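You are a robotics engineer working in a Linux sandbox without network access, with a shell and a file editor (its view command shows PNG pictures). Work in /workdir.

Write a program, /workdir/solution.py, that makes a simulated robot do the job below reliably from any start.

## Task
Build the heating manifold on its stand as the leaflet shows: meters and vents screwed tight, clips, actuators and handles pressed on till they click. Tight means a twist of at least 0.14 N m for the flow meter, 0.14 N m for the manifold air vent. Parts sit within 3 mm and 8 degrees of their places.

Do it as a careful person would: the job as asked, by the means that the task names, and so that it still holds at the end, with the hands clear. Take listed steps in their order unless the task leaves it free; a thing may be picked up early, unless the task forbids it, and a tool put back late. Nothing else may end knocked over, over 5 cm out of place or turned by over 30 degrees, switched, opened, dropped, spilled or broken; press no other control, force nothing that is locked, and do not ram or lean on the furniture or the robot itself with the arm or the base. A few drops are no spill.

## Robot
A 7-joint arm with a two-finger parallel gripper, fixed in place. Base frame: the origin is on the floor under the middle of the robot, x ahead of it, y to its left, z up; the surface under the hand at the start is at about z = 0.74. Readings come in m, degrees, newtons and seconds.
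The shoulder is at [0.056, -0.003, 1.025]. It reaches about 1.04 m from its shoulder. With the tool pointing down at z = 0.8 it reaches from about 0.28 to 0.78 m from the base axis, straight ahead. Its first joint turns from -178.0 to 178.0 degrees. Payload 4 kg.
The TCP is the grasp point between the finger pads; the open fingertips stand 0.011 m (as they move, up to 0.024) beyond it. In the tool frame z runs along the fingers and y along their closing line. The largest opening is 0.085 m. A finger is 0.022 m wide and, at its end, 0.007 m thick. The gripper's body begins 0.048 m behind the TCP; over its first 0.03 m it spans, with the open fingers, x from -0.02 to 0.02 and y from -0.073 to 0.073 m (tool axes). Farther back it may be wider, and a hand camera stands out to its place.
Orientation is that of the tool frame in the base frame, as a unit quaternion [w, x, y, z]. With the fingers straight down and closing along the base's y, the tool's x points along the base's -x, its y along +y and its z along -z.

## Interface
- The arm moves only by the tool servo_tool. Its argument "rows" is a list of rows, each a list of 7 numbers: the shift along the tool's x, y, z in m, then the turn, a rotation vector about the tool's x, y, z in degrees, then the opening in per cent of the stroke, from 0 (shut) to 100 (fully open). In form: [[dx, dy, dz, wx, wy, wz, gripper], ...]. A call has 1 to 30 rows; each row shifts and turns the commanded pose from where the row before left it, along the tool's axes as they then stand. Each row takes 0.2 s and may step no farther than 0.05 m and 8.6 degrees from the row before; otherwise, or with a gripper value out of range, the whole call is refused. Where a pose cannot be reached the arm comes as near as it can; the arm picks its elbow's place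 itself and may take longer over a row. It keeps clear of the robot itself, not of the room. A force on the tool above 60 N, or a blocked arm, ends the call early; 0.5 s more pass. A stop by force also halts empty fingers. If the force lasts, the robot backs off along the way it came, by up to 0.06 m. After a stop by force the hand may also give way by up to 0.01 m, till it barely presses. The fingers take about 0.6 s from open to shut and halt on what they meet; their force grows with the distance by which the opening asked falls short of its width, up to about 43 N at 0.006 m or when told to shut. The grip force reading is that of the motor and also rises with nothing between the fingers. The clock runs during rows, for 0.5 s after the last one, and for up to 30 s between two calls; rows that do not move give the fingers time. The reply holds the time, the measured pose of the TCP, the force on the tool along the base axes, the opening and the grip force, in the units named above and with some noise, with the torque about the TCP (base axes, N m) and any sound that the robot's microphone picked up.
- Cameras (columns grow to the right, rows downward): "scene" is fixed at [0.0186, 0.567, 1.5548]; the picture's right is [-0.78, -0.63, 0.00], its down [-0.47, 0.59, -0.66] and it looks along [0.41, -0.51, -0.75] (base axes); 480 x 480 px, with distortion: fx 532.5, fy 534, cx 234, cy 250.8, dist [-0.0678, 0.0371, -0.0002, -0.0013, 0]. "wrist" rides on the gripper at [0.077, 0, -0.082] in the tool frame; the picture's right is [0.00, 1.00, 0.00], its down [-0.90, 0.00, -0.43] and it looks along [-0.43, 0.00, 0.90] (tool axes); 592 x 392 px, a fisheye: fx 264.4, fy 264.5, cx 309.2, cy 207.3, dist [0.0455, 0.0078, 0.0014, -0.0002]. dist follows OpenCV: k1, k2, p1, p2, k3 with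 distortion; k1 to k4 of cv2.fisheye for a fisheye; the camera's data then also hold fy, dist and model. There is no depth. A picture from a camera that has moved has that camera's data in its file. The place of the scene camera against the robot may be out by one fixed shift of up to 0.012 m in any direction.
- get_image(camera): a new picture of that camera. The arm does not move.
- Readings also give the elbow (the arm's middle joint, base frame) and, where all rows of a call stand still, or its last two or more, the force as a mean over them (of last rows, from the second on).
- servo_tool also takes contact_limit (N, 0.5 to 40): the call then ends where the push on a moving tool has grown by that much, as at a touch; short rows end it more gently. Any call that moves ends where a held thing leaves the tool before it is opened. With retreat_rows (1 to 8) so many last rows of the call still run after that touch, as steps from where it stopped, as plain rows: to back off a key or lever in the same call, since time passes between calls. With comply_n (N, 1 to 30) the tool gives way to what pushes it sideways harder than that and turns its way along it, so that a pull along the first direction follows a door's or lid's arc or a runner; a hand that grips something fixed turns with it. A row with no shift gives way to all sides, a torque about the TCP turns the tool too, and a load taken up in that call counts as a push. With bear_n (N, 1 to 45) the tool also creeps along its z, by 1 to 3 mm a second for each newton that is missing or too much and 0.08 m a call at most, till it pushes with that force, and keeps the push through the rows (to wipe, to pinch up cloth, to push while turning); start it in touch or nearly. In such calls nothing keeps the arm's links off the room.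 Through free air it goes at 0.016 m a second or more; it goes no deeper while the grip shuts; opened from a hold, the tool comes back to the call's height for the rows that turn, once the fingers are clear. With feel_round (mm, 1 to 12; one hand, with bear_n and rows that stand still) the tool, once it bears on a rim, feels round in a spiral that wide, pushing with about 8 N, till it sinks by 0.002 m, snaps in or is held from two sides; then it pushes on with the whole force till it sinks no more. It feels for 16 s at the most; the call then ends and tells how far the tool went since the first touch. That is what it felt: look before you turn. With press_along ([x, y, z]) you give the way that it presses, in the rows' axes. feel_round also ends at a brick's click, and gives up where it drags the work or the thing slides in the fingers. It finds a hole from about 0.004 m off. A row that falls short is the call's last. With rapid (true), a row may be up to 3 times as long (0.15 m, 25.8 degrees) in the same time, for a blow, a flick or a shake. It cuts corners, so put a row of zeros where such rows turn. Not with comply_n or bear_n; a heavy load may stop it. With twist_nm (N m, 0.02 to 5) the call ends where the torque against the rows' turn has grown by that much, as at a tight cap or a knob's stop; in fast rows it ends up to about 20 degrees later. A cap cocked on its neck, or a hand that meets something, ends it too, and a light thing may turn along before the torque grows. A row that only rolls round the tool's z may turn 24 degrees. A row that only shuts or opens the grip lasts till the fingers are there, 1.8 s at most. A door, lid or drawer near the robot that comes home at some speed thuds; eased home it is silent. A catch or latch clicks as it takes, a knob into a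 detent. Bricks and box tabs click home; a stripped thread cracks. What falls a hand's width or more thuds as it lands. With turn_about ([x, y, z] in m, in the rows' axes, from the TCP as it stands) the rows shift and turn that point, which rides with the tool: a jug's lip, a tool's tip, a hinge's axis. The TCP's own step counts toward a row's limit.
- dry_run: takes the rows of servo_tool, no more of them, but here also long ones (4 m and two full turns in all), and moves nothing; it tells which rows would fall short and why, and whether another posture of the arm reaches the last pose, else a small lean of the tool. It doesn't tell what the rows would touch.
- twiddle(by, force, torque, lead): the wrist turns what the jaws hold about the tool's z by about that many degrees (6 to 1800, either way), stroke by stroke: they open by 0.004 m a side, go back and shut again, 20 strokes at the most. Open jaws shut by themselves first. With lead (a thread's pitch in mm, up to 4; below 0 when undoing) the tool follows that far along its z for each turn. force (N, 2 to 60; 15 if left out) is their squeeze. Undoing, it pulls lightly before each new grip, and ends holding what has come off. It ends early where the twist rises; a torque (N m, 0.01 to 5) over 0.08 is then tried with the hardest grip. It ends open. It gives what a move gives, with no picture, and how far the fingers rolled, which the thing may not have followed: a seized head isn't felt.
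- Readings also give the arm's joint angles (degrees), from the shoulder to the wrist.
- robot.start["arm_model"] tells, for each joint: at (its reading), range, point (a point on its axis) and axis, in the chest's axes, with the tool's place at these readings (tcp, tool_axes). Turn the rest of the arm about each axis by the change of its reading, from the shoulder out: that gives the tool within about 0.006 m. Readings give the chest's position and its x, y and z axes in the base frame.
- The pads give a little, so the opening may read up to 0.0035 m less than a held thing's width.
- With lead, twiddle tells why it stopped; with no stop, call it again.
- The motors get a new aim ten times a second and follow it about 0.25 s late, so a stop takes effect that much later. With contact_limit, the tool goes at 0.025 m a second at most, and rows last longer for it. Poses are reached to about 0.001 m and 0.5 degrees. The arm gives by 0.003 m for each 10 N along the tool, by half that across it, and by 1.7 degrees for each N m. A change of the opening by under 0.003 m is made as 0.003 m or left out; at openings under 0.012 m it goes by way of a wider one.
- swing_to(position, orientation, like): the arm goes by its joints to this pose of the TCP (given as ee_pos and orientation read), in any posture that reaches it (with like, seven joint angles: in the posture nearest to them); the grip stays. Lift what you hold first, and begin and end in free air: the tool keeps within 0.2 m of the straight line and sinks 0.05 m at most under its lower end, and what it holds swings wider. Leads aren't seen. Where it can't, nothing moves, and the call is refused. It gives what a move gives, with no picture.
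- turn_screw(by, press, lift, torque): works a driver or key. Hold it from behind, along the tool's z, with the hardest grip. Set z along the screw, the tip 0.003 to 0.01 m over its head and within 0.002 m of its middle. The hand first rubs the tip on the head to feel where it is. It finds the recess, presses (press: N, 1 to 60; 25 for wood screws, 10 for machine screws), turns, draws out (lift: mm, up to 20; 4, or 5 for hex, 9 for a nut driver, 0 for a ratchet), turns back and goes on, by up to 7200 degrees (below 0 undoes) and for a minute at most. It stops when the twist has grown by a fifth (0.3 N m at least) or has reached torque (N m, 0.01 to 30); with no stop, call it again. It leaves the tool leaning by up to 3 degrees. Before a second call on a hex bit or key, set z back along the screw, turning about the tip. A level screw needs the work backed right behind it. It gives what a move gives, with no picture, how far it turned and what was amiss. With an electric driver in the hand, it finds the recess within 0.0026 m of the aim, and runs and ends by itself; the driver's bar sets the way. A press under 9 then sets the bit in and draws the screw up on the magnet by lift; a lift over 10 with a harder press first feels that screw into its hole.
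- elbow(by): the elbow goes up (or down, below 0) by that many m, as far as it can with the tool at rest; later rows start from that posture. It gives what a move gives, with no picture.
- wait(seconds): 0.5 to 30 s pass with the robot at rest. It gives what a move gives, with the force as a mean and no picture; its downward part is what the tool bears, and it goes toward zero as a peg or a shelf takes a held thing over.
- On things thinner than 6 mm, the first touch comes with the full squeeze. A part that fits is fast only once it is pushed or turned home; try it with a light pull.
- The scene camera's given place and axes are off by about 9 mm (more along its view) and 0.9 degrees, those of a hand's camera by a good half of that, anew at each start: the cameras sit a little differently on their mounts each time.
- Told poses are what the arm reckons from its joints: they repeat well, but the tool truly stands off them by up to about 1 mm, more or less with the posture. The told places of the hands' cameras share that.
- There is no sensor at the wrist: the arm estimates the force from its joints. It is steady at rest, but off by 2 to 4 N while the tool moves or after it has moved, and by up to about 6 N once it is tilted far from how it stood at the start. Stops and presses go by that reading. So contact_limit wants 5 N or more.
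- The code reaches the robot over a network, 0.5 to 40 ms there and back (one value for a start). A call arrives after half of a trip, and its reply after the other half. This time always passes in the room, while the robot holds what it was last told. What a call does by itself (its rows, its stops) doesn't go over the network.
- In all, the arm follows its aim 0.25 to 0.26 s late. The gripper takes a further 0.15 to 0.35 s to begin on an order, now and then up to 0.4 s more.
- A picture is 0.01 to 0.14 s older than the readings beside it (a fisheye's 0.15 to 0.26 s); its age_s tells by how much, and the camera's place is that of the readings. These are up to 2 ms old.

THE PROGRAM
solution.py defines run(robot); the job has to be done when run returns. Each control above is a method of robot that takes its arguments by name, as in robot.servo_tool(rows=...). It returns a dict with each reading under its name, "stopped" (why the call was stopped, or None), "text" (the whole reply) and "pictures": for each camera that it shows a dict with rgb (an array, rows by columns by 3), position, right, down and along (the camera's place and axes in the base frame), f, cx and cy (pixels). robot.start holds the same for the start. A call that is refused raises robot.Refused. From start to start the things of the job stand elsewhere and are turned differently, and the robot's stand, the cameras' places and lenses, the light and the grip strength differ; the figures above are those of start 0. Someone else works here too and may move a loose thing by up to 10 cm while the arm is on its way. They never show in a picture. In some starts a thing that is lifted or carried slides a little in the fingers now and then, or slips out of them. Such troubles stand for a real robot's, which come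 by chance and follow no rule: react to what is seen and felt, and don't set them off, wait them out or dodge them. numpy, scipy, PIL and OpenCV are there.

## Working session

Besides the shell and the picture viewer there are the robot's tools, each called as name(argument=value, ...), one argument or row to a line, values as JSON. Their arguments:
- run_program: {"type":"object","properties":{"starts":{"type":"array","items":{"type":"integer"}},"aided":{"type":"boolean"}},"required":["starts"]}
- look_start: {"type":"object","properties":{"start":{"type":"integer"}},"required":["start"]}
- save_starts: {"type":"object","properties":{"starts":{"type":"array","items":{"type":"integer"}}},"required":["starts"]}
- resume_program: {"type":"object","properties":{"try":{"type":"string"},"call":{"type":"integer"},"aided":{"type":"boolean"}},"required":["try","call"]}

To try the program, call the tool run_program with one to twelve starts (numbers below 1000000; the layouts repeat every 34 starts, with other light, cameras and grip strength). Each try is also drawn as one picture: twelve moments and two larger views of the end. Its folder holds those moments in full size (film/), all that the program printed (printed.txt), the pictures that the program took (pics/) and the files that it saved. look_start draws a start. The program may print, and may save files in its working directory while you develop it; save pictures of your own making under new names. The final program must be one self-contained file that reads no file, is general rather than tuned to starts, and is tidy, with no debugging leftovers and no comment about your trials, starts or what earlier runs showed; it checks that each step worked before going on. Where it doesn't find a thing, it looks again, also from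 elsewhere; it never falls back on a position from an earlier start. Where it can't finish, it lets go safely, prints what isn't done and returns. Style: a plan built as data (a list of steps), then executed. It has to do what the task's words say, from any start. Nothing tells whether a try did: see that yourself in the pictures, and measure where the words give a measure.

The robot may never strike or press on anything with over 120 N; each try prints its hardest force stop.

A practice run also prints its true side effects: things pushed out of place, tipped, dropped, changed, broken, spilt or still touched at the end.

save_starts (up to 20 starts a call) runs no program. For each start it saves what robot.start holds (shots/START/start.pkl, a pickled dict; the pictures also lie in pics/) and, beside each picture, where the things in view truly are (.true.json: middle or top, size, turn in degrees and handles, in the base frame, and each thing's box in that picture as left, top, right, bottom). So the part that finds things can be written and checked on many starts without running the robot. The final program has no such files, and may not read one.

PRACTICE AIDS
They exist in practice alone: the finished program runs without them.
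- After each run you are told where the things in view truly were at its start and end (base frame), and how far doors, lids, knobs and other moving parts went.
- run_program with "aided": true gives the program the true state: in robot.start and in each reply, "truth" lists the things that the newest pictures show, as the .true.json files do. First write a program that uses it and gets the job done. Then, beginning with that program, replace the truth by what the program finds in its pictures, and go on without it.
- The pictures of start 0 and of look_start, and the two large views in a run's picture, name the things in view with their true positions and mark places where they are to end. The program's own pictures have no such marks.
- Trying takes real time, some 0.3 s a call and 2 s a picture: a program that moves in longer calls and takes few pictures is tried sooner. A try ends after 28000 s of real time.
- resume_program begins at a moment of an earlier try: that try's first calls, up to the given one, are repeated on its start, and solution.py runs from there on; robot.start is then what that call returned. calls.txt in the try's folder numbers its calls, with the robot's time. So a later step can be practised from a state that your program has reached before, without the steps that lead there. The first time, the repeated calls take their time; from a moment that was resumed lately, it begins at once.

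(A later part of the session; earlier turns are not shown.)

```bash
cd /workdir && cat src/d_arm.py
```

```text
# ---------------------------------------------------------------- the arm's postures

SHOULDER, UPPER_ARM, FOREARM, WRIST_TO_TCP = np.array([0.06, 0, 1.0248]), 0.4208, 0.3144, 0.3095
JOINT_LOW, JOINT_HIGH = np.array([[-175, -126, -175, 6, -175, -117, -175], [175, 126, 175, 145, 175, 117, 175]])
FLANGE = np.diag([-1.0, -1, 1])
MAST = np.array([-0.11, 0.14])
DOWN = turn(X, 180)


def spun(axis, radians):
    K, a = np.cross(np.eye(3), axis), np.asarray(radians)[..., None, None]
    return np.eye(3) + np.sin(a) * K + (1 - np.cos(a)) * (K @ K)


def tool_and_forearm(joints):
    """Tool poses, and points along the forearm, for an array of joint angles."""
    q = np.radians(joints).T
    upper = spun(Z, q[0]) @ spun(Y, q[1])
    fore = upper @ spun(Z, -q[2]) @ spun(Y, q[3])
    hand = fore @ spun(Z, -q[4]) @ spun(Y, q[5]) @ spun(Z, -q[6]) @ FLANGE
    forearm = (SHOULDER + UPPER_ARM * upper[:, :, 2])[:, None] + np.linspace(0, FOREARM, 8)[:, None] * fore[:, None, :, 2]
    T = np.tile(np.eye(4), (len(joints), 1, 1))
    T[:, :3, :3], T[:, :3, 3] = hand, forearm[:, -1] + WRIST_TO_TCP * hand[:, :, 2]
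    return T, forearm


def clear_of_mast(forearm):
    return np.linalg.norm(forearm[..., :2] - MAST, axis=-1).min(-1) > 0.172


def postures(tools):
    """Joint angles that reach each tool pose, one set per place of the elbow, and how awkward each is (inf: no)."""
    swivel, shoulder, wrist = np.array(list(itertools.product(range(-45, 46, 15), (1, -1), (1, -1)))).T
    to = (tools[:, :3, 3] - WRIST_TO_TCP * tools[:, :3, 2] - SHOULDER)[:, None]
    d, u = np.linalg.norm(to, axis=-1), unit(to)
    up = unit(Z - u * u[..., 2:])
    lift = np.arccos(((UPPER_ARM ** 2 + d * d - FOREARM ** 2) / (2 * UPPER_ARM * d)).clip(-1, 1))[..., None]
    s = np.radians(swivel)[:, None]
    e = u * np.cos(lift) + np.sin(lift) * (up * np.cos(s) + np.cross(u, up) * np.sin(s))
    q1, q2 = np.arctan2(shoulder * e[..., 1], shoulder * e[..., 0]), shoulder * np.arccos(e[..., 2].clip(-1, 1))
    upper = spun(Z, q1) @ spun(Y, q2)
    f = np.einsum("nkji,nkj->nki", upper, to - e * UPPER_ARM)
    q3 = -np.arctan2(f[..., 1], f[..., 0])
    q4 = np.arccos(((d * d - UPPER_ARM ** 2 - FOREARM ** 2) / (2 * UPPER_ARM * FOREARM)).clip(-1, 1)) + 0 * q3
    M = (upper @ spun(Z, -q3) @ spun(Y, q4)).swapaxes(-1, -2) @ (tools[:, None, :3, :3] @ FLANGE)
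    q5, q6 = -np.arctan2(wrist * M[..., 1, 2], wrist * M[..., 0, 2]), wrist * np.arccos(M[..., 2, 2].clip(-1, 1))
    q = np.degrees(np.stack([q1, q2, q3, q4, q5, q6, -np.arctan2(wrist * M[..., 2, 1], -wrist * M[..., 2, 0])], -1))
    room = np.minimum(q - JOINT_LOW, JOINT_HIGH - q).min(-1)
    cost = np.abs(swivel) / 45 + np.abs(q[..., 2]) / 120 + (np.abs(q[..., 4]) / 130) ** 2 + 2 * ramp(-room, -22, -4) ** 2
    forearm = SHOULDER + np.linspace(e * UPPER_ARM, to, 5, axis=-2)
    return q, np.where((room > 4) & (e[..., 0] > -0.15) & clear_of_mast(forearm), cost, np.inf)


def plumb_postures(tools, rise):
    """The best posture at each tool pose that also serves for a straight move up by rise, and its awkwardness."""
    (q, low), (above, high) = postures(tools), postures(shift(z=rise) @ tools)
    cost = np.where(np.abs(above - q).max(-1) < 60, np.maximum(low, high), np.inf)
    best = np.arange(len(tools)), cost.argmin(1)
    return q[best], cost[best]


def nearest_posture(tool, joints):
    q, cost = (a[0] for a in postures(tool[None]))
    cost = cost + np.abs(q - joints).sum(1) / 40
    return q[cost.argmin()] if np.isfinite(cost.min()) else None


# ---------------------------------------------------------------- the hand and what is in its way

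STROKE = 0.085


def fingertip(width):
    """How far the fingertips stand beyond the TCP."""
    return float(np.interp(width, [0, 0.021, 0.042, 0.06, 0.085], [0.024, 0.0235, 0.0215, 0.018, 0.011]))


@functools.lru_cache(None)
def finger_shapes(width_mm):
    """The fingers and the links behind them."""
    h, tip, wide = width_mm / 2, fingertip(width_mm * MM) / MM, 61 + 12 * width_mm / 85
    finger = [(h, tip), (h + 7, tip), (h + 13.5, tip - 12), (h + 13.5, tip - 42), (h, tip - 42)]
    link = [(h + 2, tip - 39), (h + 16, tip - 39), (h + 32, tip - 48), (wide, -62), (wide, -85), (4, -85), (4, -55)]
    link = cv2.convexHull(np.float32(link))[:, 0]
    return [Shape([Solid("vague", np.array(side) * (k, 1), -half, half, "x") for k in (1, -1)])
            for side, half in ((finger, 11), (link, 19.5))]


@functools.lru_cache(None)
def hand_in_view(width_mm):
    """All that the hand may hide from its camera."""
    h, tip = width_mm / 2, fingertip(width_mm * MM) / MM
    pads = [box("vague", 13, (k * (h - 1), k * (h + 13)), (tip - 45, tip + 1)) for k in (1, -1)]
    return [*finger_shapes(width_mm), Shape(pads + [box("vague", 21, 44, (-90, -44))])]


HAND_BODY = Shape([box("vague", 21, 42, (-100, -48)), rod("vague", 80, -140, -85, sides=12),
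                   rod("vague", 96, -350, -140, sides=12), box("vague", (-55, -30), 19, (-122, -82)),
                   box("vague", (30, 100), 16, (-116, -80)), box("vague", (35, 82), 48, (-167, -138))])


@functools.lru_cache(None)
def hand_points(narrow_mm, wide_mm):
    """Points on the fingers and on the rest of the hand, as it opens from one width to the other."""
    (fingers, links), (open_fingers, open_links) = finger_shapes(narrow_mm), finger_shapes(wide_mm)
    return (np.vstack([fingers.skin(4), open_fingers.skin(4)]),
            np.vstack([links.skin(12), open_links.skin(6), HAND_BODY.skin(14)]))


class Terrain:
    """The height of the highest thing over each spot of the bench, and the tool poses at which something went wrong."""
    CELL, CORNER, SIZE = 0.002, np.array([-0.2, -1.1]), (750, 1100)

    def __init__(self, bodies, mishaps=()):
        self.heights, self.swollen, self.mishaps = np.full(self.SIZE, BENCH, np.float32), {}, mishaps
        for shape, T in bodies:
            for solid in shape.solids:
                cells = self.cells(apply(T, solid.corners))
                (i0, j0), (i1, j1) = np.min(cells, 1), np.max(cells, 1) + 1
                xy = np.stack(np.mgrid[i0:i1, j0:j1], -1) * self.CELL + self.CORNER
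                n = solid.normals @ T[:3, :3].T
                z = (solid.offsets + n @ T[:3, 3] + 0.5 * MM - xy @ n[:, :2].T) / np.where(abs(n[:, 2]) < 1e-6, 1e-6, n[:, 2])
                upper = n[:, 2] > -1e-6
                top = z[..., upper].min(-1)
                patch = self.heights[i0:i1, j0:j1]
                np.maximum(patch, np.where(top >= z[..., ~upper].max(-1), top, 0), out=patch)

    def cells(self, points):
        return tuple(((points[..., k] - self.CORNER[k]) / self.CELL + 0.5).astype(int).clip(0, self.SIZE[k] - 1) for k in (0, 1))

    def under(self, points, margin_mm=0):
        """The greatest height within a margin of each point."""
        if margin_mm not in self.swollen:
            n = int(margin_mm * MM / self.CELL) * 2 + 1
            tenths = np.int16(self.heights / (0.1 * MM) + 0.5)
            self.swollen[margin_mm] = cv2.dilate(tenths, cv2.getStructuringElement(cv2.MORPH_ELLIPSE, (n, n)))
        return self.swollen[margin_mm][self.cells(points)] * np.float32(0.1 * MM)

    def gap(self, tools, points, margin_mm):
        """For each tool pose, how far points that ride with it stay above all things within a margin."""
        placed = points.astype(np.float32) @ np.float32(tools[:, :3, :3]).swapaxes(1, 2) + np.float32(tools[:, None, :3, 3])
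        return (placed[..., 2] - self.under(placed, margin_mm)).min(1)

    def arm_clear(self, joints):
        forearm = tool_and_forearm(joints)[1]
        return ((forearm[..., 2] - self.under(forearm, 60)).min(1) > 0.06) & clear_of_mast(forearm)

    def strain(self, tools, narrow, wide, rise=0.06):
        """How tight and awkward it is to lower the hand to each pose (inf: it can't be done), and its joint angles."""
        fingers, body = hand_points(round(narrow / MM), round(wide / MM))
        cost, joints = np.full(len(tools), np.inf), np.zeros((len(tools), 7))
        k = np.arange(len(tools))
        for points, margin, least in ((fingers[::25], 2, 1.2), (body[::25], 2, 3), (fingers, 2, 1.2), (body, 2, 3)):
            k = k[self.gap(tools[k], points, margin) > least * MM]
        if len(k):
            joints[k], cost[k] = plumb_postures(tools[k], rise)
            k = k[np.isfinite(cost[k])]
        if len(k):
            cost[k] += np.where(self.arm_clear(joints[k]), 0, np.inf)
            high = tools[k].copy()
            high[:, 2, 3] = np.maximum(high[:, 2, 3], BENCH + 0.18)
            cost[k] += 2 * np.isinf(postures(high)[1].min(1))
            for points, margin, least, weight in ((body[::3], 4, 4, 2), (body[::3], 8, 7, 1.5), (body[::3], 14, 14, 0.5),
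                                                  (fingers, 4, 1, 1.5), (fingers, 8, 1, 0.5)):
                cost[k] += weight * (self.gap(tools[k], points, margin) < least * MM)
        for tool in self.mishaps:
            cost += (np.abs(tools - tool)[:, :2] * (1, 1, 1, 12) < 0.35).all((1, 2))
        return cost, joints


# ---------------------------------------------------------------- moving

NO_LOAD = np.zeros((0, 3))


class Setback(Exception):
    """Something did not go as planned; the step is tried anew from what the cameras then show."""


class Arm:
    def __init__(self, robot):
        self.robot, self.heard, self.load = robot, "", NO_LOAD
        self.read(robot.start)
        self.aim, self.bound_for, self.opening = self.tool, self.tool, self.width

    def read(self, reply):
        w, x, y, z = reply["orientation"]
        self.tool = pose(reply["ee_pos"], Rotation.from_quat([x, y, z, w]).as_matrix())
        self.joints, self.force = np.array(reply["joint angles"]), np.array(reply["contact_force"])
        self.width, self.squeeze = reply["gripper_width"], reply["gripper_force"]
        self.heard += "".join(line for line in reply["text"].split("\n") if line.startswith("heard"))
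        return reply

    def order(self, control, **arguments):
        try:
            return self.read(control(**arguments))
        except self.robot.Refused as refusal:
            raise Setback(str(refusal)) from None

    def rows(self, steps, **options):
        grip = float(np.clip(self.opening / STROKE * 100, 0, 100))
        return self.order(self.robot.servo_tool, rows=[[*map(float, step), grip] for step in steps], **options)

    def hold(self, count=2, **options):
        return self.rows([np.zeros(6)] * count, **options)

    def jaws(self, opening):
        self.opening = opening
        self.hold(2)

    def move(self, goal, step=0.03, **options):
        """Straight to a pose. Returns why it was stopped, or None."""
        way = goal[:3, 3] - self.aim[:3, 3]
        spin = Rotation.from_matrix(self.aim[:3, :3].T @ goal[:3, :3]).as_rotvec()
        n = int(np.clip(max(np.linalg.norm(way) / step, np.degrees(np.linalg.norm(spin)) / 6) + 1, 1, 29))
        axes = self.aim[:3, :3] @ Rotation.from_rotvec(np.outer(np.arange(n), spin / n)).as_matrix()
        steps = [np.r_[way / n @ R, np.degrees(spin / n)] for R in axes]
        stopped = self.rows(steps + [np.zeros(6)], **options)["stopped"]
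        astray = np.linalg.norm(self.tool[:3, 3] - goal[:3, 3]) > 3 * MM
        self.aim = self.tool if stopped or astray else goal
        return stopped

    def rise(self, height, step=0.015):
        goal = shift(z=height) @ self.tool
        self.move(shift(z=height) @ self.aim, step)
        if goal[2, 3] - self.tool[2, 3] > 4 * MM:
            self.move(goal, step)

    def settle(self, goal):
        """To a nearby pose in free air, as exactly as the joints' steps allow."""
        self.move(goal, 0.01)
        for _ in range(5):
            miss = goal[:3, 3] - self.tool[:3, 3]
            if np.linalg.norm(miss[:2]) < 0.35 * MM and abs(miss[2]) < MM:
                return
            if np.linalg.norm(miss) > 4 * MM:
                raise Setback("the hand does not get to its place")
            self.move(pose(0.7 * miss) @ self.aim)

    def lower(self, depth, force=7):
        """Straight down till it touches, by depth at the most. Returns whether it touched."""
        return bool(self.move(shift(z=-depth) @ self.aim, 0.003, contact_limit=force))

    def swing(self, goal, joints, splits=2):
        """By the joints to a pose; a long way, or one that is refused, is taken in halves."""
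        if np.abs(joints - self.joints).max() < 170:
            x, y, z, w = Rotation.from_matrix(goal[:3, :3]).as_quat()
            with contextlib.suppress(self.robot.Refused):
                reply = self.read(self.robot.swing_to(position=goal[:3, 3].tolist(), orientation=[w, x, y, z], like=joints.tolist()))
                self.aim = self.tool if reply["stopped"] else goal
                if reply["stopped"]:
                    raise Setback(reply["stopped"])
                return
        if not splits:
            raise Setback("the arm can't swing there")
        middle = (self.joints + joints) / 2
        self.swing(tool_and_forearm(middle[None])[0][0], middle, splits - 1)
        self.swing(goal, joints, splits - 1)

    def swing_clear(self, terrain, start, end, snug):
        """Whether the joints may go straight from start to end; snug allows less room near both ends."""
        joints = np.linspace(start, end, int(np.abs(end - start).max() / (1 if snug else 2.5)) + 3)
        tools = tool_and_forearm(joints)[0]
        p = tools[:, :3, 3]
        chord = unit(p[-1] - p[0])
        if p[:, 2].min() < min(p[0, 2], p[-1, 2]) - 0.04 or np.linalg.norm(np.cross(p - p[0], chord), axis=1).max() > 0.17:
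            return False
        fingers, body = hand_points(round(self.width / MM), round(self.width / MM))
        points = np.vstack([fingers[::12], body[::5], self.load])
        near = snug & (np.minimum(np.linalg.norm(p - p[0], axis=1), np.linalg.norm(p - p[-1], axis=1)) < 0.07)
        return (terrain.arm_clear(joints).all() and (terrain.gap(tools[~near], points, 24) > 0.018).all()
                and (terrain.gap(tools[near], points, 8) > 0.01).all())

    def way(self, terrain, start, end, snug, splits=2):
        """The postures by which the joints may go from start to end, lifted where the tool would dip; empty if there are none."""
        if self.swing_clear(terrain, start, end, snug):
            return [end]
        middle = (start + end) / 2
        first, tool, last = tool_and_forearm(np.array([start, middle, end]))[0]
        dip = (first[2, 3] + last[2, 3]) / 2 - tool[2, 3]
        stop = nearest_posture(shift(z=dip + 0.01) @ tool, middle) if splits and dip > 0.005 else None
        if stop is None or np.abs(stop - middle).max() > 40:
            return []
        there = self.way(terrain, start, stop, snug, splits - 1)
        onward = there and self.way(terrain, stop, end, snug, splits - 1)
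        return onward and there + onward

    def ladder(self, terrain, tool, joints):
        """Costs, poses and postures at which a swing may begin or end: over a pose, or aslant where the reach ends."""
        rungs, inward = [(0, tool, joints)], unit((SHOULDER - tool[:3, 3]) * (1, 1, 0))
        for way in (Z, Z + inward, Z - inward):
            last = joints
            for height in np.arange(1, 8 if way is Z else 5) * 0.04:
                q = nearest_posture(pose(way * height) @ tool, last)
                if q is None or np.abs(q - last).max() > 50 or way is not Z and not self.swing_clear(terrain, last, q, True):
                    break
                rungs.append((height * np.linalg.norm(way), pose(way * height) @ tool, last := q))
            if len(rungs) > 5:
                break
        return rungs

    def route(self, terrain, goal, joints):
        """The lowest free way to a pose: where to rise to, the postures to swing through, and where that ends."""
        starts, ends = self.ladder(terrain, self.tool, self.joints), self.ladder(terrain, goal, joints)
        here, there = (heading(T[:3, 3] - WRIST_TO_TCP * T[:3, 2] - SHOULDER) for T in (self.tool, goal))
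        stops = [np.array([here + s * (there - here), *posture, self.joints[6] + s * (joints[6] - self.joints[6])])
                 for posture in ((25, 0, 95, 0, 60), (35, 0, 65, 0, 80), (12, 0, 85, 0, 83)) for s in (0.5, 1, 0)]
        for snug in (False, True):
            for (_, up, start), (_, down, end) in sorted(itertools.product(starts, ends), key=lambda pair: pair[0][0] + pair[1][0]):
                if way := self.way(terrain, start, end, snug):
                    return up, way, down
            out = [(cost, up, way) for q in stops for cost, up, start in starts if (way := self.way(terrain, start, q, snug))]
            back = [(cost, down, [q] + way) for q in stops for cost, down, end in ends if (way := self.way(terrain, q, end, snug))]
            for (_, up, first), (_, down, last) in sorted(itertools.product(out, back), key=lambda pair: (
                    pair[0][0] + pair[1][0] + np.abs(pair[0][2][-1] - pair[1][2][0]).sum() / 200)):
                if self.swing_clear(terrain, first[-1], last[0], snug):
                    return up, first + last[first[-1] is last[0]:], down
        keep('noway', terrain.heights.astype(np.float16), self.tool, self.joints, self.width, self.load, goal, joints)  # DBG
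        raise Setback("no free way for the arm")

    def travel(self, terrain, goal, joints):
        """Up as far as needed, across by the joints, and down."""
        self.bound_for, joints = goal, nearest_posture(goal, joints)
        if joints is None:
            raise Setback("a place is out of reach")
        for _ in range(5):
            up, way, down = self.route(terrain, goal, joints)
            if up is self.tool:
                break
            self.move(pose((up - self.tool)[:3, 3]) @ self.aim, 0.025)
        else:
            raise Setback("the hand does not get high enough")
        for q in way[:-1]:
            self.swing(tool_and_forearm(q[None])[0][0], q)
        self.swing(down, way[-1])
        if down is not goal and (stopped := self.move(goal, 0.02)):
            raise Setback(stopped)
```

```bash
cd /workdir && cat src/f_find.py
```

```text
# ---------------------------------------------------------------- finding things by their colours

GONE, SURE, PLAIN = 0.2, 0.42, 0.7


def tones(rgb, bare):
    """Chroma and log lightness of each pixel against the bench around it; a mask tells where the bench may be bare."""
    small = cv2.resize(rgb, None, fx=0.25, fy=0.25, interpolation=cv2.INTER_AREA)
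    light = np.log(small.mean(-1) + 6)
    bare = bare[2::4, 2::4]
    plain = bare if bare.sum() > 200 else small.mean(-1) > 25
    grey = np.median(small[plain], 0)
    for limit in (0.06, 0.03):
        tint = np.linalg.norm(chroma(small * grey.mean() / grey), axis=-1)
        plain = plain & (tint <= max(limit, np.percentile(tint[plain], 20)))
        grey = np.median(small[plain], 0)
    v, u = (np.indices(light.shape) - np.reshape(light.shape, (2, 1, 1)) / 2) / len(light)
    terms, level = np.stack([u * 0 + 1, u, v, u * u, u * v, v * v], -1), np.log(grey.mean() + 6)
    for spread in (0.25, 0.2, 0.15):
        A = (terms * (plain * np.exp(-0.5 * ((light - level) / spread) ** 2))[..., None]).reshape(-1, 6).T
        level = terms @ np.linalg.solve(A @ terms.reshape(-1, 6) + np.diag([1e-6] + [5] * 5), A @ light.ravel())
    for spread in (0.12, 0.1):
        weight = bare * (tint < 0.03) * np.exp(-0.5 * ((light - level) / spread) ** 2)
        total, mass = (cv2.GaussianBlur(a, (0, 0), 7) for a in (weight * (light - level), weight))
        level = level + total / (mass + 0.1)
    level = cv2.resize(np.float32(level), rgb.shape[1::-1])
    rgb = cv2.GaussianBlur(rgb, (0, 0), 0.6)
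    balanced, glare = rgb * (grey.mean() / grey), 0.25 * ramp(rgb.mean(-1), 205, 250)
    balanced += ramp(rgb, 232, 250) * (balanced.max(-1, keepdims=True) - balanced)
    return chroma(balanced * (110 / np.exp(level))[..., None]), np.log(balanced.mean(-1) + 6) - level + glare


def likenesses(colour, light):
    """Each pixel's number in a palette, and the log likelihood of each entry of the palette for each material.

    Vague is as good as the best material, the floor nearly as good as the best dull one."""
    steps = np.array([0.003, 0.003, 0.05])
    cells = np.round(np.dstack([colour, light]) / steps).reshape(-1, 3)
    _, first, numbers = np.unique(cells @ (1e6, 1e3, 1), return_index=True, return_inverse=True)
    palette, found = cells[first] * steps, []
    for a, b, lightness, *spread in MATERIAL_LOOKS[:VAGUE]:
        along, off = unit((a, b)) if abs(a) > 0.1 else unit((1, 0.5)), palette - (a, b, lightness)
        d2 = ((np.c_[off[:, :2] @ along, off[:, :2] @ (-along[1], along[0]), off[:, 2]] / spread) ** 2).sum(1)
        found.append(np.log((1 + d2 / 5) ** -4 / np.prod(spread) + 8))
    found[0] = np.logaddexp(found[0], found[MATERIAL_INDEX["shade"]] - 1)
    found += [np.max(found, 0), np.max(found[:MATERIAL_INDEX["brass"]], 0) - 1]
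    return numbers.astype(np.min_scalar_type(len(palette))), np.float32(found)


def grain(colour, light):
    """How plainly an edge runs through each pixel, as a complex number whose angle is twice that of the edge."""
    layers = np.float32(np.dstack([light, colour * 3]))
    slope = (cv2.Sobel(layers, -1, 0, 1) - 1j * cv2.Sobel(layers, -1, 1, 0)) / 8
    doubled = (slope ** 2).sum(-1) / ((np.abs(slope) ** 2).sum(-1) + 0.06 ** 2)
    doubled = np.dstack([doubled.real, doubled.imag])
    return np.int8(60 * (cv2.GaussianBlur(doubled, (0, 0), 0.6) + cv2.GaussianBlur(doubled, (0, 0), 2.5))).reshape(-1, 2)


class Study:
    """A view, with the likeness of each pixel to each material and with what the known things account for."""

    def __init__(self, view, bodies, stand=None):
        rows, columns = view.rgb.shape[:2]
        pixels = np.stack(np.meshgrid(np.arange(0.5, columns, 2), np.arange(0.5, rows, 2)), -1).reshape(-1, 2)
        self.view, self.rays, self.usable = view, np.float32(view.rays(pixels)), view.shows(pixels)
        self.layers, self.reach = {}, None
        self.bench = np.float32(BENCH - view.eye[2]) / self.rays[:, 2].clip(None, -0.2)
        self.on_bench = self.rays[:, 2] < -0.2
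        if stand is not None:
            self.on_bench &= BENCH_TOP.outside(apply(inverse(stand), view.eye + self.rays * self.bench[:, None])) < 0
        looks = tones(np.float32(view.rgb), self.picture(self.usable & (self.render(bodies)[1] == 0)))
        (self.entry, self.likeness), self.grain = likenesses(*looks), grain(*looks)

    def picture(self, values):
        """A picture of full size from one value per ray."""
        return values.reshape(len(self.view.rgb) // 2, -1).repeat(2, 0).repeat(2, 1)

    def render(self, bodies):
        """The depth and the material that the bodies, the hand and the bench give to each ray."""
        depth, material = self.bench.copy(), np.where(self.on_bench, 0, FLOOR)
        for shape, T in hiding(bodies)(self.view):
            if (shape, T.tobytes()) not in self.layers:
                d, m, _, which = first_hits(self.view, self.rays, [(shape, T)])
                k = np.nonzero(which == 0)[0]
                self.layers[shape, T.tobytes()] = np.int32(k), np.float32(d[k]), np.uint8(m[k])
            k, d, m = self.layers[shape, T.tobytes()]
            nearer = d < depth[k]
            depth[k[nearer]], material[k[nearer]] = d[nearer], m[nearer]
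        return depth, material

    def expecting(self, bodies):
        """This study, with the bodies as the known things."""
        depth, material = self.render(bodies)
        reach = (depth + 6 * MM) ** 2 * self.usable
        if not np.array_equal(reach, self.reach):
            self.reach, self.known = reach, np.zeros(len(self.entry), np.float32)
            for m in np.unique(material):
                there = cv2.dilate(self.picture(np.uint8(material == m)), np.ones((3, 3))).ravel()
                np.maximum(self.known, self.likeness[m].take(self.entry) * there, out=self.known)
        return self

    def locate(self, points):
        """The pixel of each point, exactly and by its number, and whether nothing known hides the point."""
        (rows, columns, _), pixels, to = self.view.rgb.shape, self.view.project(points), points - np.float32(self.view.eye)
        x, y = (np.int32(pixels[..., k] + 0.5).clip(0, size - 1) for k, size in enumerate((columns, rows)))
        return pixels, y * columns + x, np.einsum("...k,...k", to, to) < self.reach.take(y // 2 * (columns // 2) + x // 2)

    def like(self, material, numbers):
        return self.likeness.take(np.int32(material) * self.likeness.shape[1] + self.entry.take(numbers))

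    def grain_at(self, numbers):
        return (self.grain.take(numbers, 0) / np.float32(60)).view(np.complex64)[..., 0]

    def gain(self, points, material):
        """How much better than the known things a material at each point accounts for its pixel, and if it shows."""
        _, numbers, shown = self.locate(points)
        return (self.like(material, numbers) - self.known.take(numbers)).clip(-3, 3) * shown, shown

    def edges_along(self, points, directions):
        pixels, numbers, shown = self.locate(points)
        way = (self.view.project(points + directions * MM) - pixels) @ [1, 1j]
        return (self.grain_at(numbers) * way.conj() ** 2).real / (np.abs(way) ** 2 + 0.02) * shown

    def clarity(self, points):
        """How well points are seen from here: 1 at an easy distance and angle, falling to 0."""
        to = self.view.eye - points
        distance = np.linalg.norm(to, axis=-1)
        return np.minimum(0.35 / distance, 1) ** 2 * ramp(to[..., 2] / distance, 0.25, 0.6) * self.locate(points)[2]


def evidence(shape, poses, studies):
    """For each pose, the gain summed over all that shows of the shape, and the share of the shape that shows."""
    points, normals, material = shape.facets
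    R = np.float32(poses[:, :3, :3])
    placed = points @ R.swapaxes(1, 2) + np.float32(poses[:, None, :3, 3])
    total, seen = np.zeros(len(poses)), np.zeros(len(poses))
    for study in studies:
        toward = np.float32(unit(study.view.eye - placed.mean(1)))
        facing = np.maximum(np.einsum("nk,nkj->nj", toward, R) @ normals.T, 0)
        gain, shown = study.gain(placed, material)
        total, seen = total + (gain * facing).sum(1), seen + (shown * facing).sum(1)
    return total, seen


def edge_evidence(shape, poses, studies):
    """For each pose, how well the pictures' edges run along those of the shape."""
    points, directions, sides, sharp = shape.ridges
    R, origins, total = np.float32(poses[:, :3, :3]), np.float32(poses[:, :3, 3]), 0
    for study in studies:
        toward = np.einsum("nk,nkj->nj", np.float32(study.view.eye) - origins, R) - np.float32(shape.centre)
        one, other = toward @ sides[:, 0].T > 0, toward @ sides[:, 1].T > 0
        drawn = (one != other) + np.float32(0.4) * (one & other & sharp)
        n, k = np.nonzero(drawn)
        turned = [np.einsum("nij,nj->ni", R[n], a[k]) for a in (points, directions)]
        total = total + np.bincount(n, study.edges_along(turned[0] + origins[n], turned[1]) * drawn[n, k], len(R)) / drawn.sum(1).mean()
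    return total


def clearest(studies, shape, centre, most):
    probes = centre + np.array([(0, 0, 1), (1, 0, 0.5), (-1, 0, 0.5), (0, 1, 0.5), (0, -1, 0.5)]) * min(shape.radius, 0.1) * [0.6, 0.6, 0.3]
    clarity = np.array([study.clarity(probes).mean() for study in studies])
    return [studies[i] for i in np.argsort(-clarity)[:most] if clarity[i] > 0.2 * clarity.max()]


def likely_places(kind, studies, grid):
    """Points of a grid on the bench at which the kind's colours show and are not accounted for, the likeliest first."""
    shape = kind.shape
    points = np.float32(grid + Z * apply(kind.resting(kind.rests[0], (0, 0, 0)), shape.facets[0])[:, 2].mean())
    materials, total, mass = [MATERIAL_INDEX[name] for name in kind.colours], 0, 0.3
    for study in studies:
        clarity, numbers = study.clarity(points)[..., None], study.locate(points)[1][..., None]
        own = study.like(materials, numbers)
        plain = ramp(own - study.like(VAGUE, numbers), -1.5, -0.5) * ramp(own - study.known.take(numbers), 0.3, 2)
        total, mass = total + clarity * plain * (0.1 + np.abs(study.grain_at(numbers))), mass + clarity
    cell = np.linalg.norm(grid[0, 1] - grid[0, 0])
    heat = np.atleast_3d(cv2.GaussianBlur(np.float32(total / mass), (0, 0), shape.radius / 2.5 / cell)).prod(-1) ** (1 / len(materials))
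    while heat.max() > 0.004:
        place = grid[np.unravel_index(heat.argmax(), heat.shape)]
        yield place
        heat[np.linalg.norm(grid - place, axis=-1) < min(shape.radius * 1.2, 0.07)] = 0


def dropped(shape, poses, ground):
    """The poses, let down or lifted till the shape rests on the ground."""
    points = shape.skin(max(6, round(shape.radius / 8 / MM))) @ poses[:, :3, :3].swapaxes(1, 2) + poses[:, None, :3, 3]
    poses = poses.copy()
    poses[:, 2, 3] -= (points[..., 2] - ground.under(points)).min(1)
    return poses


def search(kind, place, studies, ground):
    """The pose near a place that best fits the colours and edges in the pictures."""
    rng, shape = np.random.default_rng(0), kind.shape
    extent = np.maximum(np.ptp(shape.corners, axis=0) / 2, max(0.015, shape.radius / 4))

    def shaken(poses, count, way, yaw, tilt):
        poses = poses.repeat(count, 0)
        keep = (np.arange(len(poses)) % count > 0)[:, None]
        R = Rotation.from_rotvec(keep * rng.normal(0, (tilt, tilt, yaw), (len(poses), 3)), degrees=True).as_matrix()
        centres = np.einsum("nij,nj->ni", poses[:, :3, :3], shape.centre + keep * rng.normal(0, way * extent, (len(poses), 3)))
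        centres += poses[:, :3, 3]
        poses[:, :3, :3] = R @ poses[:, :3, :3]
        poses[:, :3, 3] = centres - poses[:, :3, :3] @ shape.centre
        return dropped(shape, poses, ground)

    starts = np.array([kind.resting(rest, place, yaw) for rest in kind.rests for yaw in range(0, 360, 15)])
    count = 2000 // len(starts)
    poses = shaken(starts, count, 0.45, 5, 0)
    for keep, scale in ((24, 1), (16, 0.7), (10, 0.5), (6, 0.3), (3, 0.15), (1, 0)):
        score = (evidence(shape, poses, studies)[0] + 3 * edge_evidence(shape, poses, studies)).reshape(-1, count)
        best = np.argsort(-score.max(1))[:keep]
        poses, count = poses[best * count + score[best].argmax(1)], 400 // keep
        if scale:
            poses = shaken(poses, count, 0.22 * scale, 8 * scale, 4 * scale * bool(kind.grips))
    return poses[0]


def hiding(bodies):
    """What may hide a thing in a view: the given bodies and the hand."""
    return lambda view: [*bodies, *((shape, view.tool) for shape in hand_in_view(round(view.width / MM)))]


def respun(kind, T, like):
    """The same pose of a round part, but named so that it is not spun against another."""
    return T @ turn(Z, heading(T[:3, :3].T @ like[:3, 0])) if kind.spins > 2 else T


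def judged(kind, T, studies):
    """A thing in that pose, with how well colours and edges bear it out (about 1 if they do) and how much of it shows."""
    (colours,), (seen,) = evidence(kind.shape, T[None], studies)
    colours, edges = colours / (seen + 0.25), np.max(edge_evidence(kind.shape, T[None], studies), initial=0) / (seen + 0.25)
    if "black" in kind.colours:             # black in the light looks like a shadow, but for its sharp edges
        colours, edges = colours + 1.5, min(edges, 0.85) ** 3
    return Thing(kind, T, float(max(colours, 0) * edges / kind.plain), float(seen))


def at_rest(kind, T):
    """The nearest pose in which a thing rests on the bare bench, and how far off that is (about 1: as far as a fit errs)."""
    T = levelled(kind, T)
    rest = min(kind.rests, key=lambda rest: angle(T[2, :3], rest[2, :3]))
    lift = apply(T, kind.shape.corners)[:, 2].min() - BENCH
    level = kind.resting(rest, np.r_[apply(T, kind.shape.centre)[:2], BENCH], heading(T[:3, :3] @ rest[0, :3]))
    return level, max(lift / (2.5 * MM), angle(T[2, :3], rest[2, :3]) / (3 if kind is METER else 5))


def refined(kind, T, studies, bodies):
    """The thing near a pose, fitted to the edges in the clearest of the studies."""
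    near = clearest(studies, kind.shape, apply(T, kind.shape.centre), 5)
    views, others, level, off, support = [study.view for study in near], hiding(bodies), T, 0, 0
    if kind.grips and len(near) > 1:
        free, support = fit(kind.shape, T, views, (3, 3, 1.5, 2, 2, 5), others)
        T = respun(kind, free, T)
        level, off = at_rest(kind, T) if kind in SMALL_PARTS else (T, np.inf)
    if near and off < 3:
        offsets = [0 * X] + [way * 4 * MM for way in (X, -X, Y, -Y) if kind is CLIP or len(near) == 1 and kind in SMALL_PARTS]
        fits = [fit(kind.shape, pose(offset) @ level, views, (3, 3, 0, 0, 0, 5), others, (6, 3) if level is T else (5, 3))
                for offset in offsets]
        best = max(fits, key=lambda result: result[1] + 0.03 * (result is fits[0]))
        if off < 1 or best[1] > 0.9 * support:
            T = respun(kind, best[0], level)
    return judged(kind, T, near)


def either_way(kind, T, studies, bodies):
    """As refined; but a bar looks much the same end for end and in the other colour, so it is tried in these ways, too."""
    thing = refined(kind, T, studies, bodies)
    near = clearest(studies, kind.shape, thing.centre, 5)
    if kind not in BARS.values() or len(near) < 2:
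        return thing
    if kind is not max(BARS.values(), key=lambda bar: evidence(bar.shape, thing.T[None], near)[0][0]):
        return Thing(kind, T, 0, thing.seen)
    return max(thing, refined(kind, thing.T @ turn(Z, 180), studies, bodies), key=lambda bar: fit(
        BAR_ENDS, bar.T, [study.view for study in near], (0.5,) * 6, hiding([*bodies, bar.body]), (3,))[1])


def find(kind, count, studies, grid, ground, bodies):
    """What may be things of a kind that the known bodies do not account for, the surest first."""
    found, studies = [], [study.expecting(bodies) for study in studies]
    for tried, place in enumerate(itertools.islice(likely_places(kind, studies, grid), count + 10)):
        good = [thing for thing in found if thing.sure > SURE]
        if len(good) >= count and tried > count + 1:
            break
        near = clearest(studies, kind.shape, place, 3)
        if near and not any(kind.shape.outside(apply(inverse(thing.T), place + Z * 0.01)) < 0.012 for thing in good):
            new = either_way(kind, search(kind, place, near, ground), studies, bodies)
            if not any(new.sure <= thing.sure and overlap(new, thing) for thing in found):
                found = [thing for thing in found if not overlap(new, thing)] + [new]
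    return sorted(found, key=lambda thing: -thing.sure)


def overlap(one, other):
    inside = other.kind.shape.outside(apply(inverse(other.T) @ one.T, one.kind.shape.facets[0])) < 2 * MM
    return inside.mean() > 0.2 or np.linalg.norm(one.centre - other.centre) < 0.012
```

```bash
cd /workdir && cat src/g_scene.py
```

```text
# ---------------------------------------------------------------- keeping track of the bench

SIGHT = unit((-0.2, 0, 1))
UNSURVEYED = Shape([box("vague", (0, 1200), 1000, (0, 130))]), shift(z=BENCH)


def grid_on(T, x, y):
    return apply(T, np.stack(np.meshgrid(np.arange(*x, 0.004), np.arange(*y, 0.004), [0], indexing="ij"), -1)[:, :, 0])


def viewpoints(place, distance, terrain, joints, earlier, rolls):
    """Tool poses and joint angles for a clear look at a place, unlike the earlier views (also in roll), the best first."""
    tools = pose(place) @ ATTITUDES @ pose(-SIGHT * distance - CAMERA[:3, 3])
    q, cost = postures(tools)
    cost = cost + np.abs(q - joints).sum(-1) / 250
    q, cost = q[np.arange(len(q)), cost.argmin(1)], cost.min(1)
    back = -tools[:, :3, :3] @ SIGHT
    line = place + Z * 0.01 + back[:, None] * np.linspace(0.04, distance, 40)[:, None]
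    cost += 6 * (1 - back[:, 2]) + sum(2 * (line[..., 2] < terrain.under(line, margin)).any(1) for margin in (2, 14))
    for view in earlier:
        to = view.eye - place
        cost += 4 * np.exp((back @ unit(to) - 1) / 0.1) * (np.linalg.norm(to) < distance * 1.4)
        cost += rolls * np.exp((tools[:, :3, 0] @ view.tool[:3, 0] - 1) / 0.4)
    k = np.argsort(cost)[:np.isfinite(cost).sum()]
    fingers, body = hand_points(0, 0)
    if len(k):
        k = k[(terrain.gap(tools[k], np.vstack([fingers[::12], body[::5]]), 24) > 0.025) & terrain.arm_clear(q[k])]
    return zip(tools[k[:3]], q[k[:3]])


class Scene:
    """What lies where, as far as the hand's camera has shown."""

    def __init__(self, arm):
        self.arm, self.mount, self.stand = arm, CAMERA, None
        self.things, self.unknown, self.terrains = [], [UNSURVEYED], {}
        self.mishaps = []                   # tool poses at which something went wrong
        self.misses, self.phantoms = [], []
        self.enough = {}                    # how sure a find must be, for kinds that have been hard to find

    def all(self, kind):
        return [thing for thing in self.things if thing.kind is kind]

    def missing(self):
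        return [kind for kind in (*BARS.values(), *FITTINGS, *SMALL_PARTS) if len(self.all(kind)) < kind.count]

    def bodies(self, *without):
        return [thing.body for thing in self.things if thing not in without]

    def terrain(self, *without):
        bodies = self.bodies(*without) + self.unknown
        key = tuple((shape, T.tobytes()) for shape, T in bodies)
        if key not in self.terrains:
            self.terrains = {**dict(list(self.terrains.items())[-2:]), key: Terrain(bodies, self.mishaps)}
        return self.terrains[key]

    def forget(self, thing):
        self.things = [other for other in self.things if other is not thing]

    def missed(self, thing):
        """The fingers have closed on nothing. The second time at one place, what shows there is taken for a phantom."""
        if any(overlap(thing, other) for other in self.misses):
            self.forget(thing)
            self.phantoms.append(thing)
        self.misses.append(Thing(thing.kind, thing.T))

    def view(self):
        self.arm.read(self.arm.robot.wait(seconds=0.5))
        picture = self.arm.robot.get_image(camera="wrist")["pictures"]["wrist"]
        return View(picture, self.arm.tool[:3, 3], self.arm.width, self.mount)

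    def study(self, view):
        return Study(view, self.bodies(), self.stand and self.stand.T)

    def look_at(self, place, distance, earlier=(), rolls=0):
        """Take the empty hand to where it sees a place well. Returns a list of one view, or of none."""
        if self.arm.opening:
            self.arm.jaws(0)
        terrain = self.terrain()
        for farther in (1, 1.25, 1.55):
            for tool, joints in viewpoints(place, distance * farther, terrain, self.arm.joints, earlier, rolls):
                with contextlib.suppress(Setback):
                    self.arm.travel(terrain, tool, joints)
                    return [self.view()]
        return []

    def look_round(self, place, distance, count, earlier=(), rolls=0):
        views = []
        for _ in range(count):
            views += self.look_at(place, distance, [*earlier, *views], rolls)
        return views

    def find_stand(self):
        """Sweep the bench for the stand, then use it to learn how the camera sits on the hand."""
        views = []
        for reach, azimuths in ((0.46, (0, -24, -48, 24, 48)), (0.58, (72, 36, 0, -36, -72)), (0.4, (-84, -12, 12, 84))):
            for azimuth in azimuths:
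                views += self.look_at(apply(turn(Z, azimuth), (reach, 0, BENCH)) + SHOULDER * X, 0.37)
            studies = [Study(view, []) for view in views]
            found = find(STAND, 1, studies, grid_on(shift(z=BENCH), (0.1, 0.9), (-0.7, 0.7)), Terrain([]), [])
            log('STAND', [round(f.sure, 2) for f in found])  # DBG
            if found and found[0].sure > GONE:
                break
        else:
            raise Setback("the stand is not found")
        T = found[0].T if found[0].T[:3, 1] @ (found[0].centre - SHOULDER) > 0 else found[0].T @ turn(Z, 180)
        self.stand = Thing(STAND, T, loose=False)
        self.things = [self.stand, Thing(LEAFLET_ROOM, T @ at(10, 180), loose=False)]
        near = [study.view for study in clearest(studies, STAND.shape, self.stand.centre, 3)]
        self.mount, _ = calibrate([self.stand], near, self.mount)
        close = self.look_round(self.stand.centre, 0.25, 6, rolls=3)
        self.mount, support = calibrate([self.stand], near + close, self.mount)
        log('CALIB', round(support, 2), np.round((self.mount - CAMERA)[:3, 3] / MM, 1), np.round(self.stand.T[:3, 3] / MM, 1), round(heading(self.stand.T[:3, 0]), 2))  # DBG
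        for view in views:
            view.set_mount(self.mount)
        return views + close

    def bench_grid(self):
        return grid_on(self.stand.T, (-0.62, 0.62), (-0.28, 0.34))

    def sweep(self):
        """Views of the whole bench."""
        views = []
        for y, xs in ((-0.17, (-0.44, -0.22, 0, 0.22, 0.44)), (0.12, (0.44, 0.22, 0, -0.22, -0.44))):
            for x in xs:
                views += self.look_at(apply(self.stand.T, (x, y, 0)), 0.31)
        return views

    def survey(self):
        """Find the stand, the leaflet and all that lies about."""
        studies, (room,) = [self.study(view) for view in self.find_stand() + self.sweep()], self.all(LEAFLET_ROOM)
        found = find(LEAFLET, 1, studies, self.bench_grid(), Terrain([]), self.bodies(room))
        log('LEAF', [(round(f.sure, 2), np.round((inverse(self.stand.T) @ f.T)[:2, 3] / MM)) for f in found])  # DBG
        if found and found[0].sure > SURE:
            room.T = found[0].T
        self.take_stock(studies, self.bench_grid(), 3)

    def find_missing(self, studies, grid):
        """Add the things that are found. Returns what calls for a closer look."""
        doubts = []
        for kind in self.missing():
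            count = kind.count - len(self.all(kind))
            beneath = [thing.body for thing in self.things if kind.grips and (
                thing.kind in (STAND, *FITTINGS) or not thing.loose and grid[0, 0, 2] > BENCH + 0.03)]
            found = find(kind, count, studies, grid, Terrain(beneath), self.bodies())
            taken = self.phantoms + [thing for thing in self.things if thing.kind is kind or thing.kind.grips and thing.loose]
            found = [thing for thing in found if not any(overlap(thing, other) for other in taken)]
            good = [thing for thing in found[:count] if thing.sure > self.enough.get(kind, SURE)]
            self.things += good
            doubts += [thing for thing in good if thing.sure < PLAIN and kind.grips]
            doubts += [thing for thing in found[len(good):count + 1] if thing.sure > (0.08 if len(good) < count else SURE)]
            log('  FIND', kind.name, count, [(round(f.sure, 2), *np.int32(np.round(f.centre / MM)).tolist()) for f in found[:count + 1]])  # DBG
        return doubts

    def take_stock(self, studies, grid, rounds):
        """Find what is missing, with closer looks at what is in doubt."""
        for left in range(rounds, 0, -1):
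            doubts = self.find_missing(studies, grid)
            self.unknown = []
            if not doubts or left == 1:
                return
            for thing in sorted(doubts, key=lambda thing: heading(thing.centre - SHOULDER)):
                distance = 0.17 + thing.kind.shape.radius
                studies = studies + [self.study(view) for view in self.look_at(thing.centre, distance, [s.view for s in studies])]
            for thing in doubts:
                self.forget(thing)

    def rejudged(self, thing, studies):
        bodies = self.bodies(thing)
        return either_way(thing.kind, thing.T, [study.expecting(bodies) for study in studies], bodies)

    def recheck(self, studies, place, wanted=None):
        """Refit the loose things round a place, and forget those that are gone. Returns whether all are still there."""
        count = len(self.things)
        near = [thing for thing in self.things if thing.loose and np.linalg.norm(thing.centre - place) < 0.13 + thing.kind.shape.radius]
        for thing in sorted(near, key=lambda thing: -thing.kind.shape.radius):
            now = self.rejudged(thing, studies)
            keep('recheck', thing.kind.name, now.T, now.sure, now.seen, thing is wanted, self.mount)  # DBG
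            log('  recheck', thing.kind.name, '*' * (thing is wanted), round(now.sure, 2), round(now.seen, 2), np.round((now.centre - thing.centre) / MM, 1))  # DBG
            if now.sure < 0.75 * self.enough.get(thing.kind, SURE) if thing is wanted else now.sure < GONE and now.seen > 0.7 * len(studies):
                self.forget(thing)
            elif thing is wanted or now.sure > PLAIN and now.seen > 1.4:
                thing.T = now.T
        return len(self.things) == count

    def examine(self, place, wanted=None, size=0.03):
        """Look at a place from two sides, and bring the knowledge of it up to date."""
        studies = [self.study(view) for view in self.look_round(place, 0.16 + size, 2)]
        complete = self.recheck(studies, place, wanted)
        grid = grid_on(shift(*place[:2], BENCH), (-0.2, 0.2), (-0.2, 0.2))
        self.take_stock(studies, grid, 1 if complete and wanted else 3)

    def search_bench(self):
        """Look over the whole bench anew for what is missing or has been moved."""
        studies = [self.study(view) for view in self.sweep()]
        for thing in [thing for thing in self.things if thing.loose]:
            if self.rejudged(thing, studies).sure < SURE:
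                self.forget(thing)
        self.take_stock(studies, self.bench_grid(), 3)

    def search_manifold(self, kind, seats):
        """Look for a part that may have fallen onto one of its seats, onto the stand's board or onto a bar."""
        views, count = [], len(self.all(kind))
        for x in (-0.08, 0.08):
            views += self.look_round(apply(self.stand.T, (x, 0, 0.05)), 0.24, 3, views)
        studies = [self.study(view) for view in views]
        seated = max((self.rejudged(seat, studies) for seat in seats if seat.kind is kind), key=lambda thing: thing.sure, default=None)
        log('  seated?', kind.name, seated and round(seated.sure, 2))  # DBG
        if seated and seated.sure > SURE and not any(overlap(seated, thing) for thing in self.phantoms + self.all(kind)):
            self.things.append(seated)
        bars = [thing for thing in self.things if thing.kind in BARS.values() and not thing.loose]
        for grid in [grid_on(self.stand.T, (-0.3, 0.3), (-0.28, 0.25))] + [
                grid_on(bar.T @ at(z=20), (-0.18, 0.17), (-0.04, 0.04)) for bar in bars]:
            if len(self.all(kind)) == count:
                self.take_stock(studies, grid, 3)

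    def search_for(self, kind, place, seats):
        """Look for a part that has fallen at a place, in ever wider rounds."""
        count = len(self.all(kind))
        searches = [lambda: self.examine(place, size=0.1), lambda: self.search_manifold(kind, seats), self.search_bench]
        for i in (1, 0, 2) if np.linalg.norm((place - self.stand.centre)[:2]) < 0.2 else (0, 2, 1):
            if len(self.all(kind)) == count:
                searches[i]()
        log('  searched', kind.name, [np.round(apply(inverse(self.stand.T), t.centre) / MM).tolist() + [round(angle(t.T[:3, 2], Z))] for t in self.all(kind)[count:]])  # DBG

    def measure_manifold(self):
        """Fit the stand, the bars and the camera's place on the hand together, on close views from all round."""
        parts, views = [thing for thing in self.things if not thing.loose and thing.kind in (STAND, *BARS.values())], []
        for x in (-0.09, 0.09):
            views += self.look_round(apply(self.stand.T, (x, 0, 0.11)), 0.18, 3, views, rolls=3)
        before = [thing.T for thing in parts]  # DBG
        self.mount, support = calibrate(parts, views, self.mount)
        log('CALIB', round(support, 2), np.round((self.mount - CAMERA)[:3, 3] / MM, 1), [(np.round((inverse(b) @ t.T)[:3, 3] / MM, 1), round(heading((inverse(b) @ t.T)[:3, 0]), 2)) for b, t in zip(before, parts)])  # DBG

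    def refitted(self, base, view, load):
        """The pose of what a load is about to be set on, as it shows from the hand's present posture."""
        bodies = self.bodies(base) + [(load.thing.kind.shape, view.tool @ load.H)]
        T, support = fit(*base.body, [view], (0.5, 0.5, 0, 0, 0, 0.1), hiding(bodies), (5, 3))
        log('  refit', base.kind.name, round(support, 2), np.round((T - base.T)[:3, 3] / MM, 1), round(heading((inverse(base.T) @ T)[:3, 0]), 2))  # DBG
        return T if support > 0.25 else base.T
```

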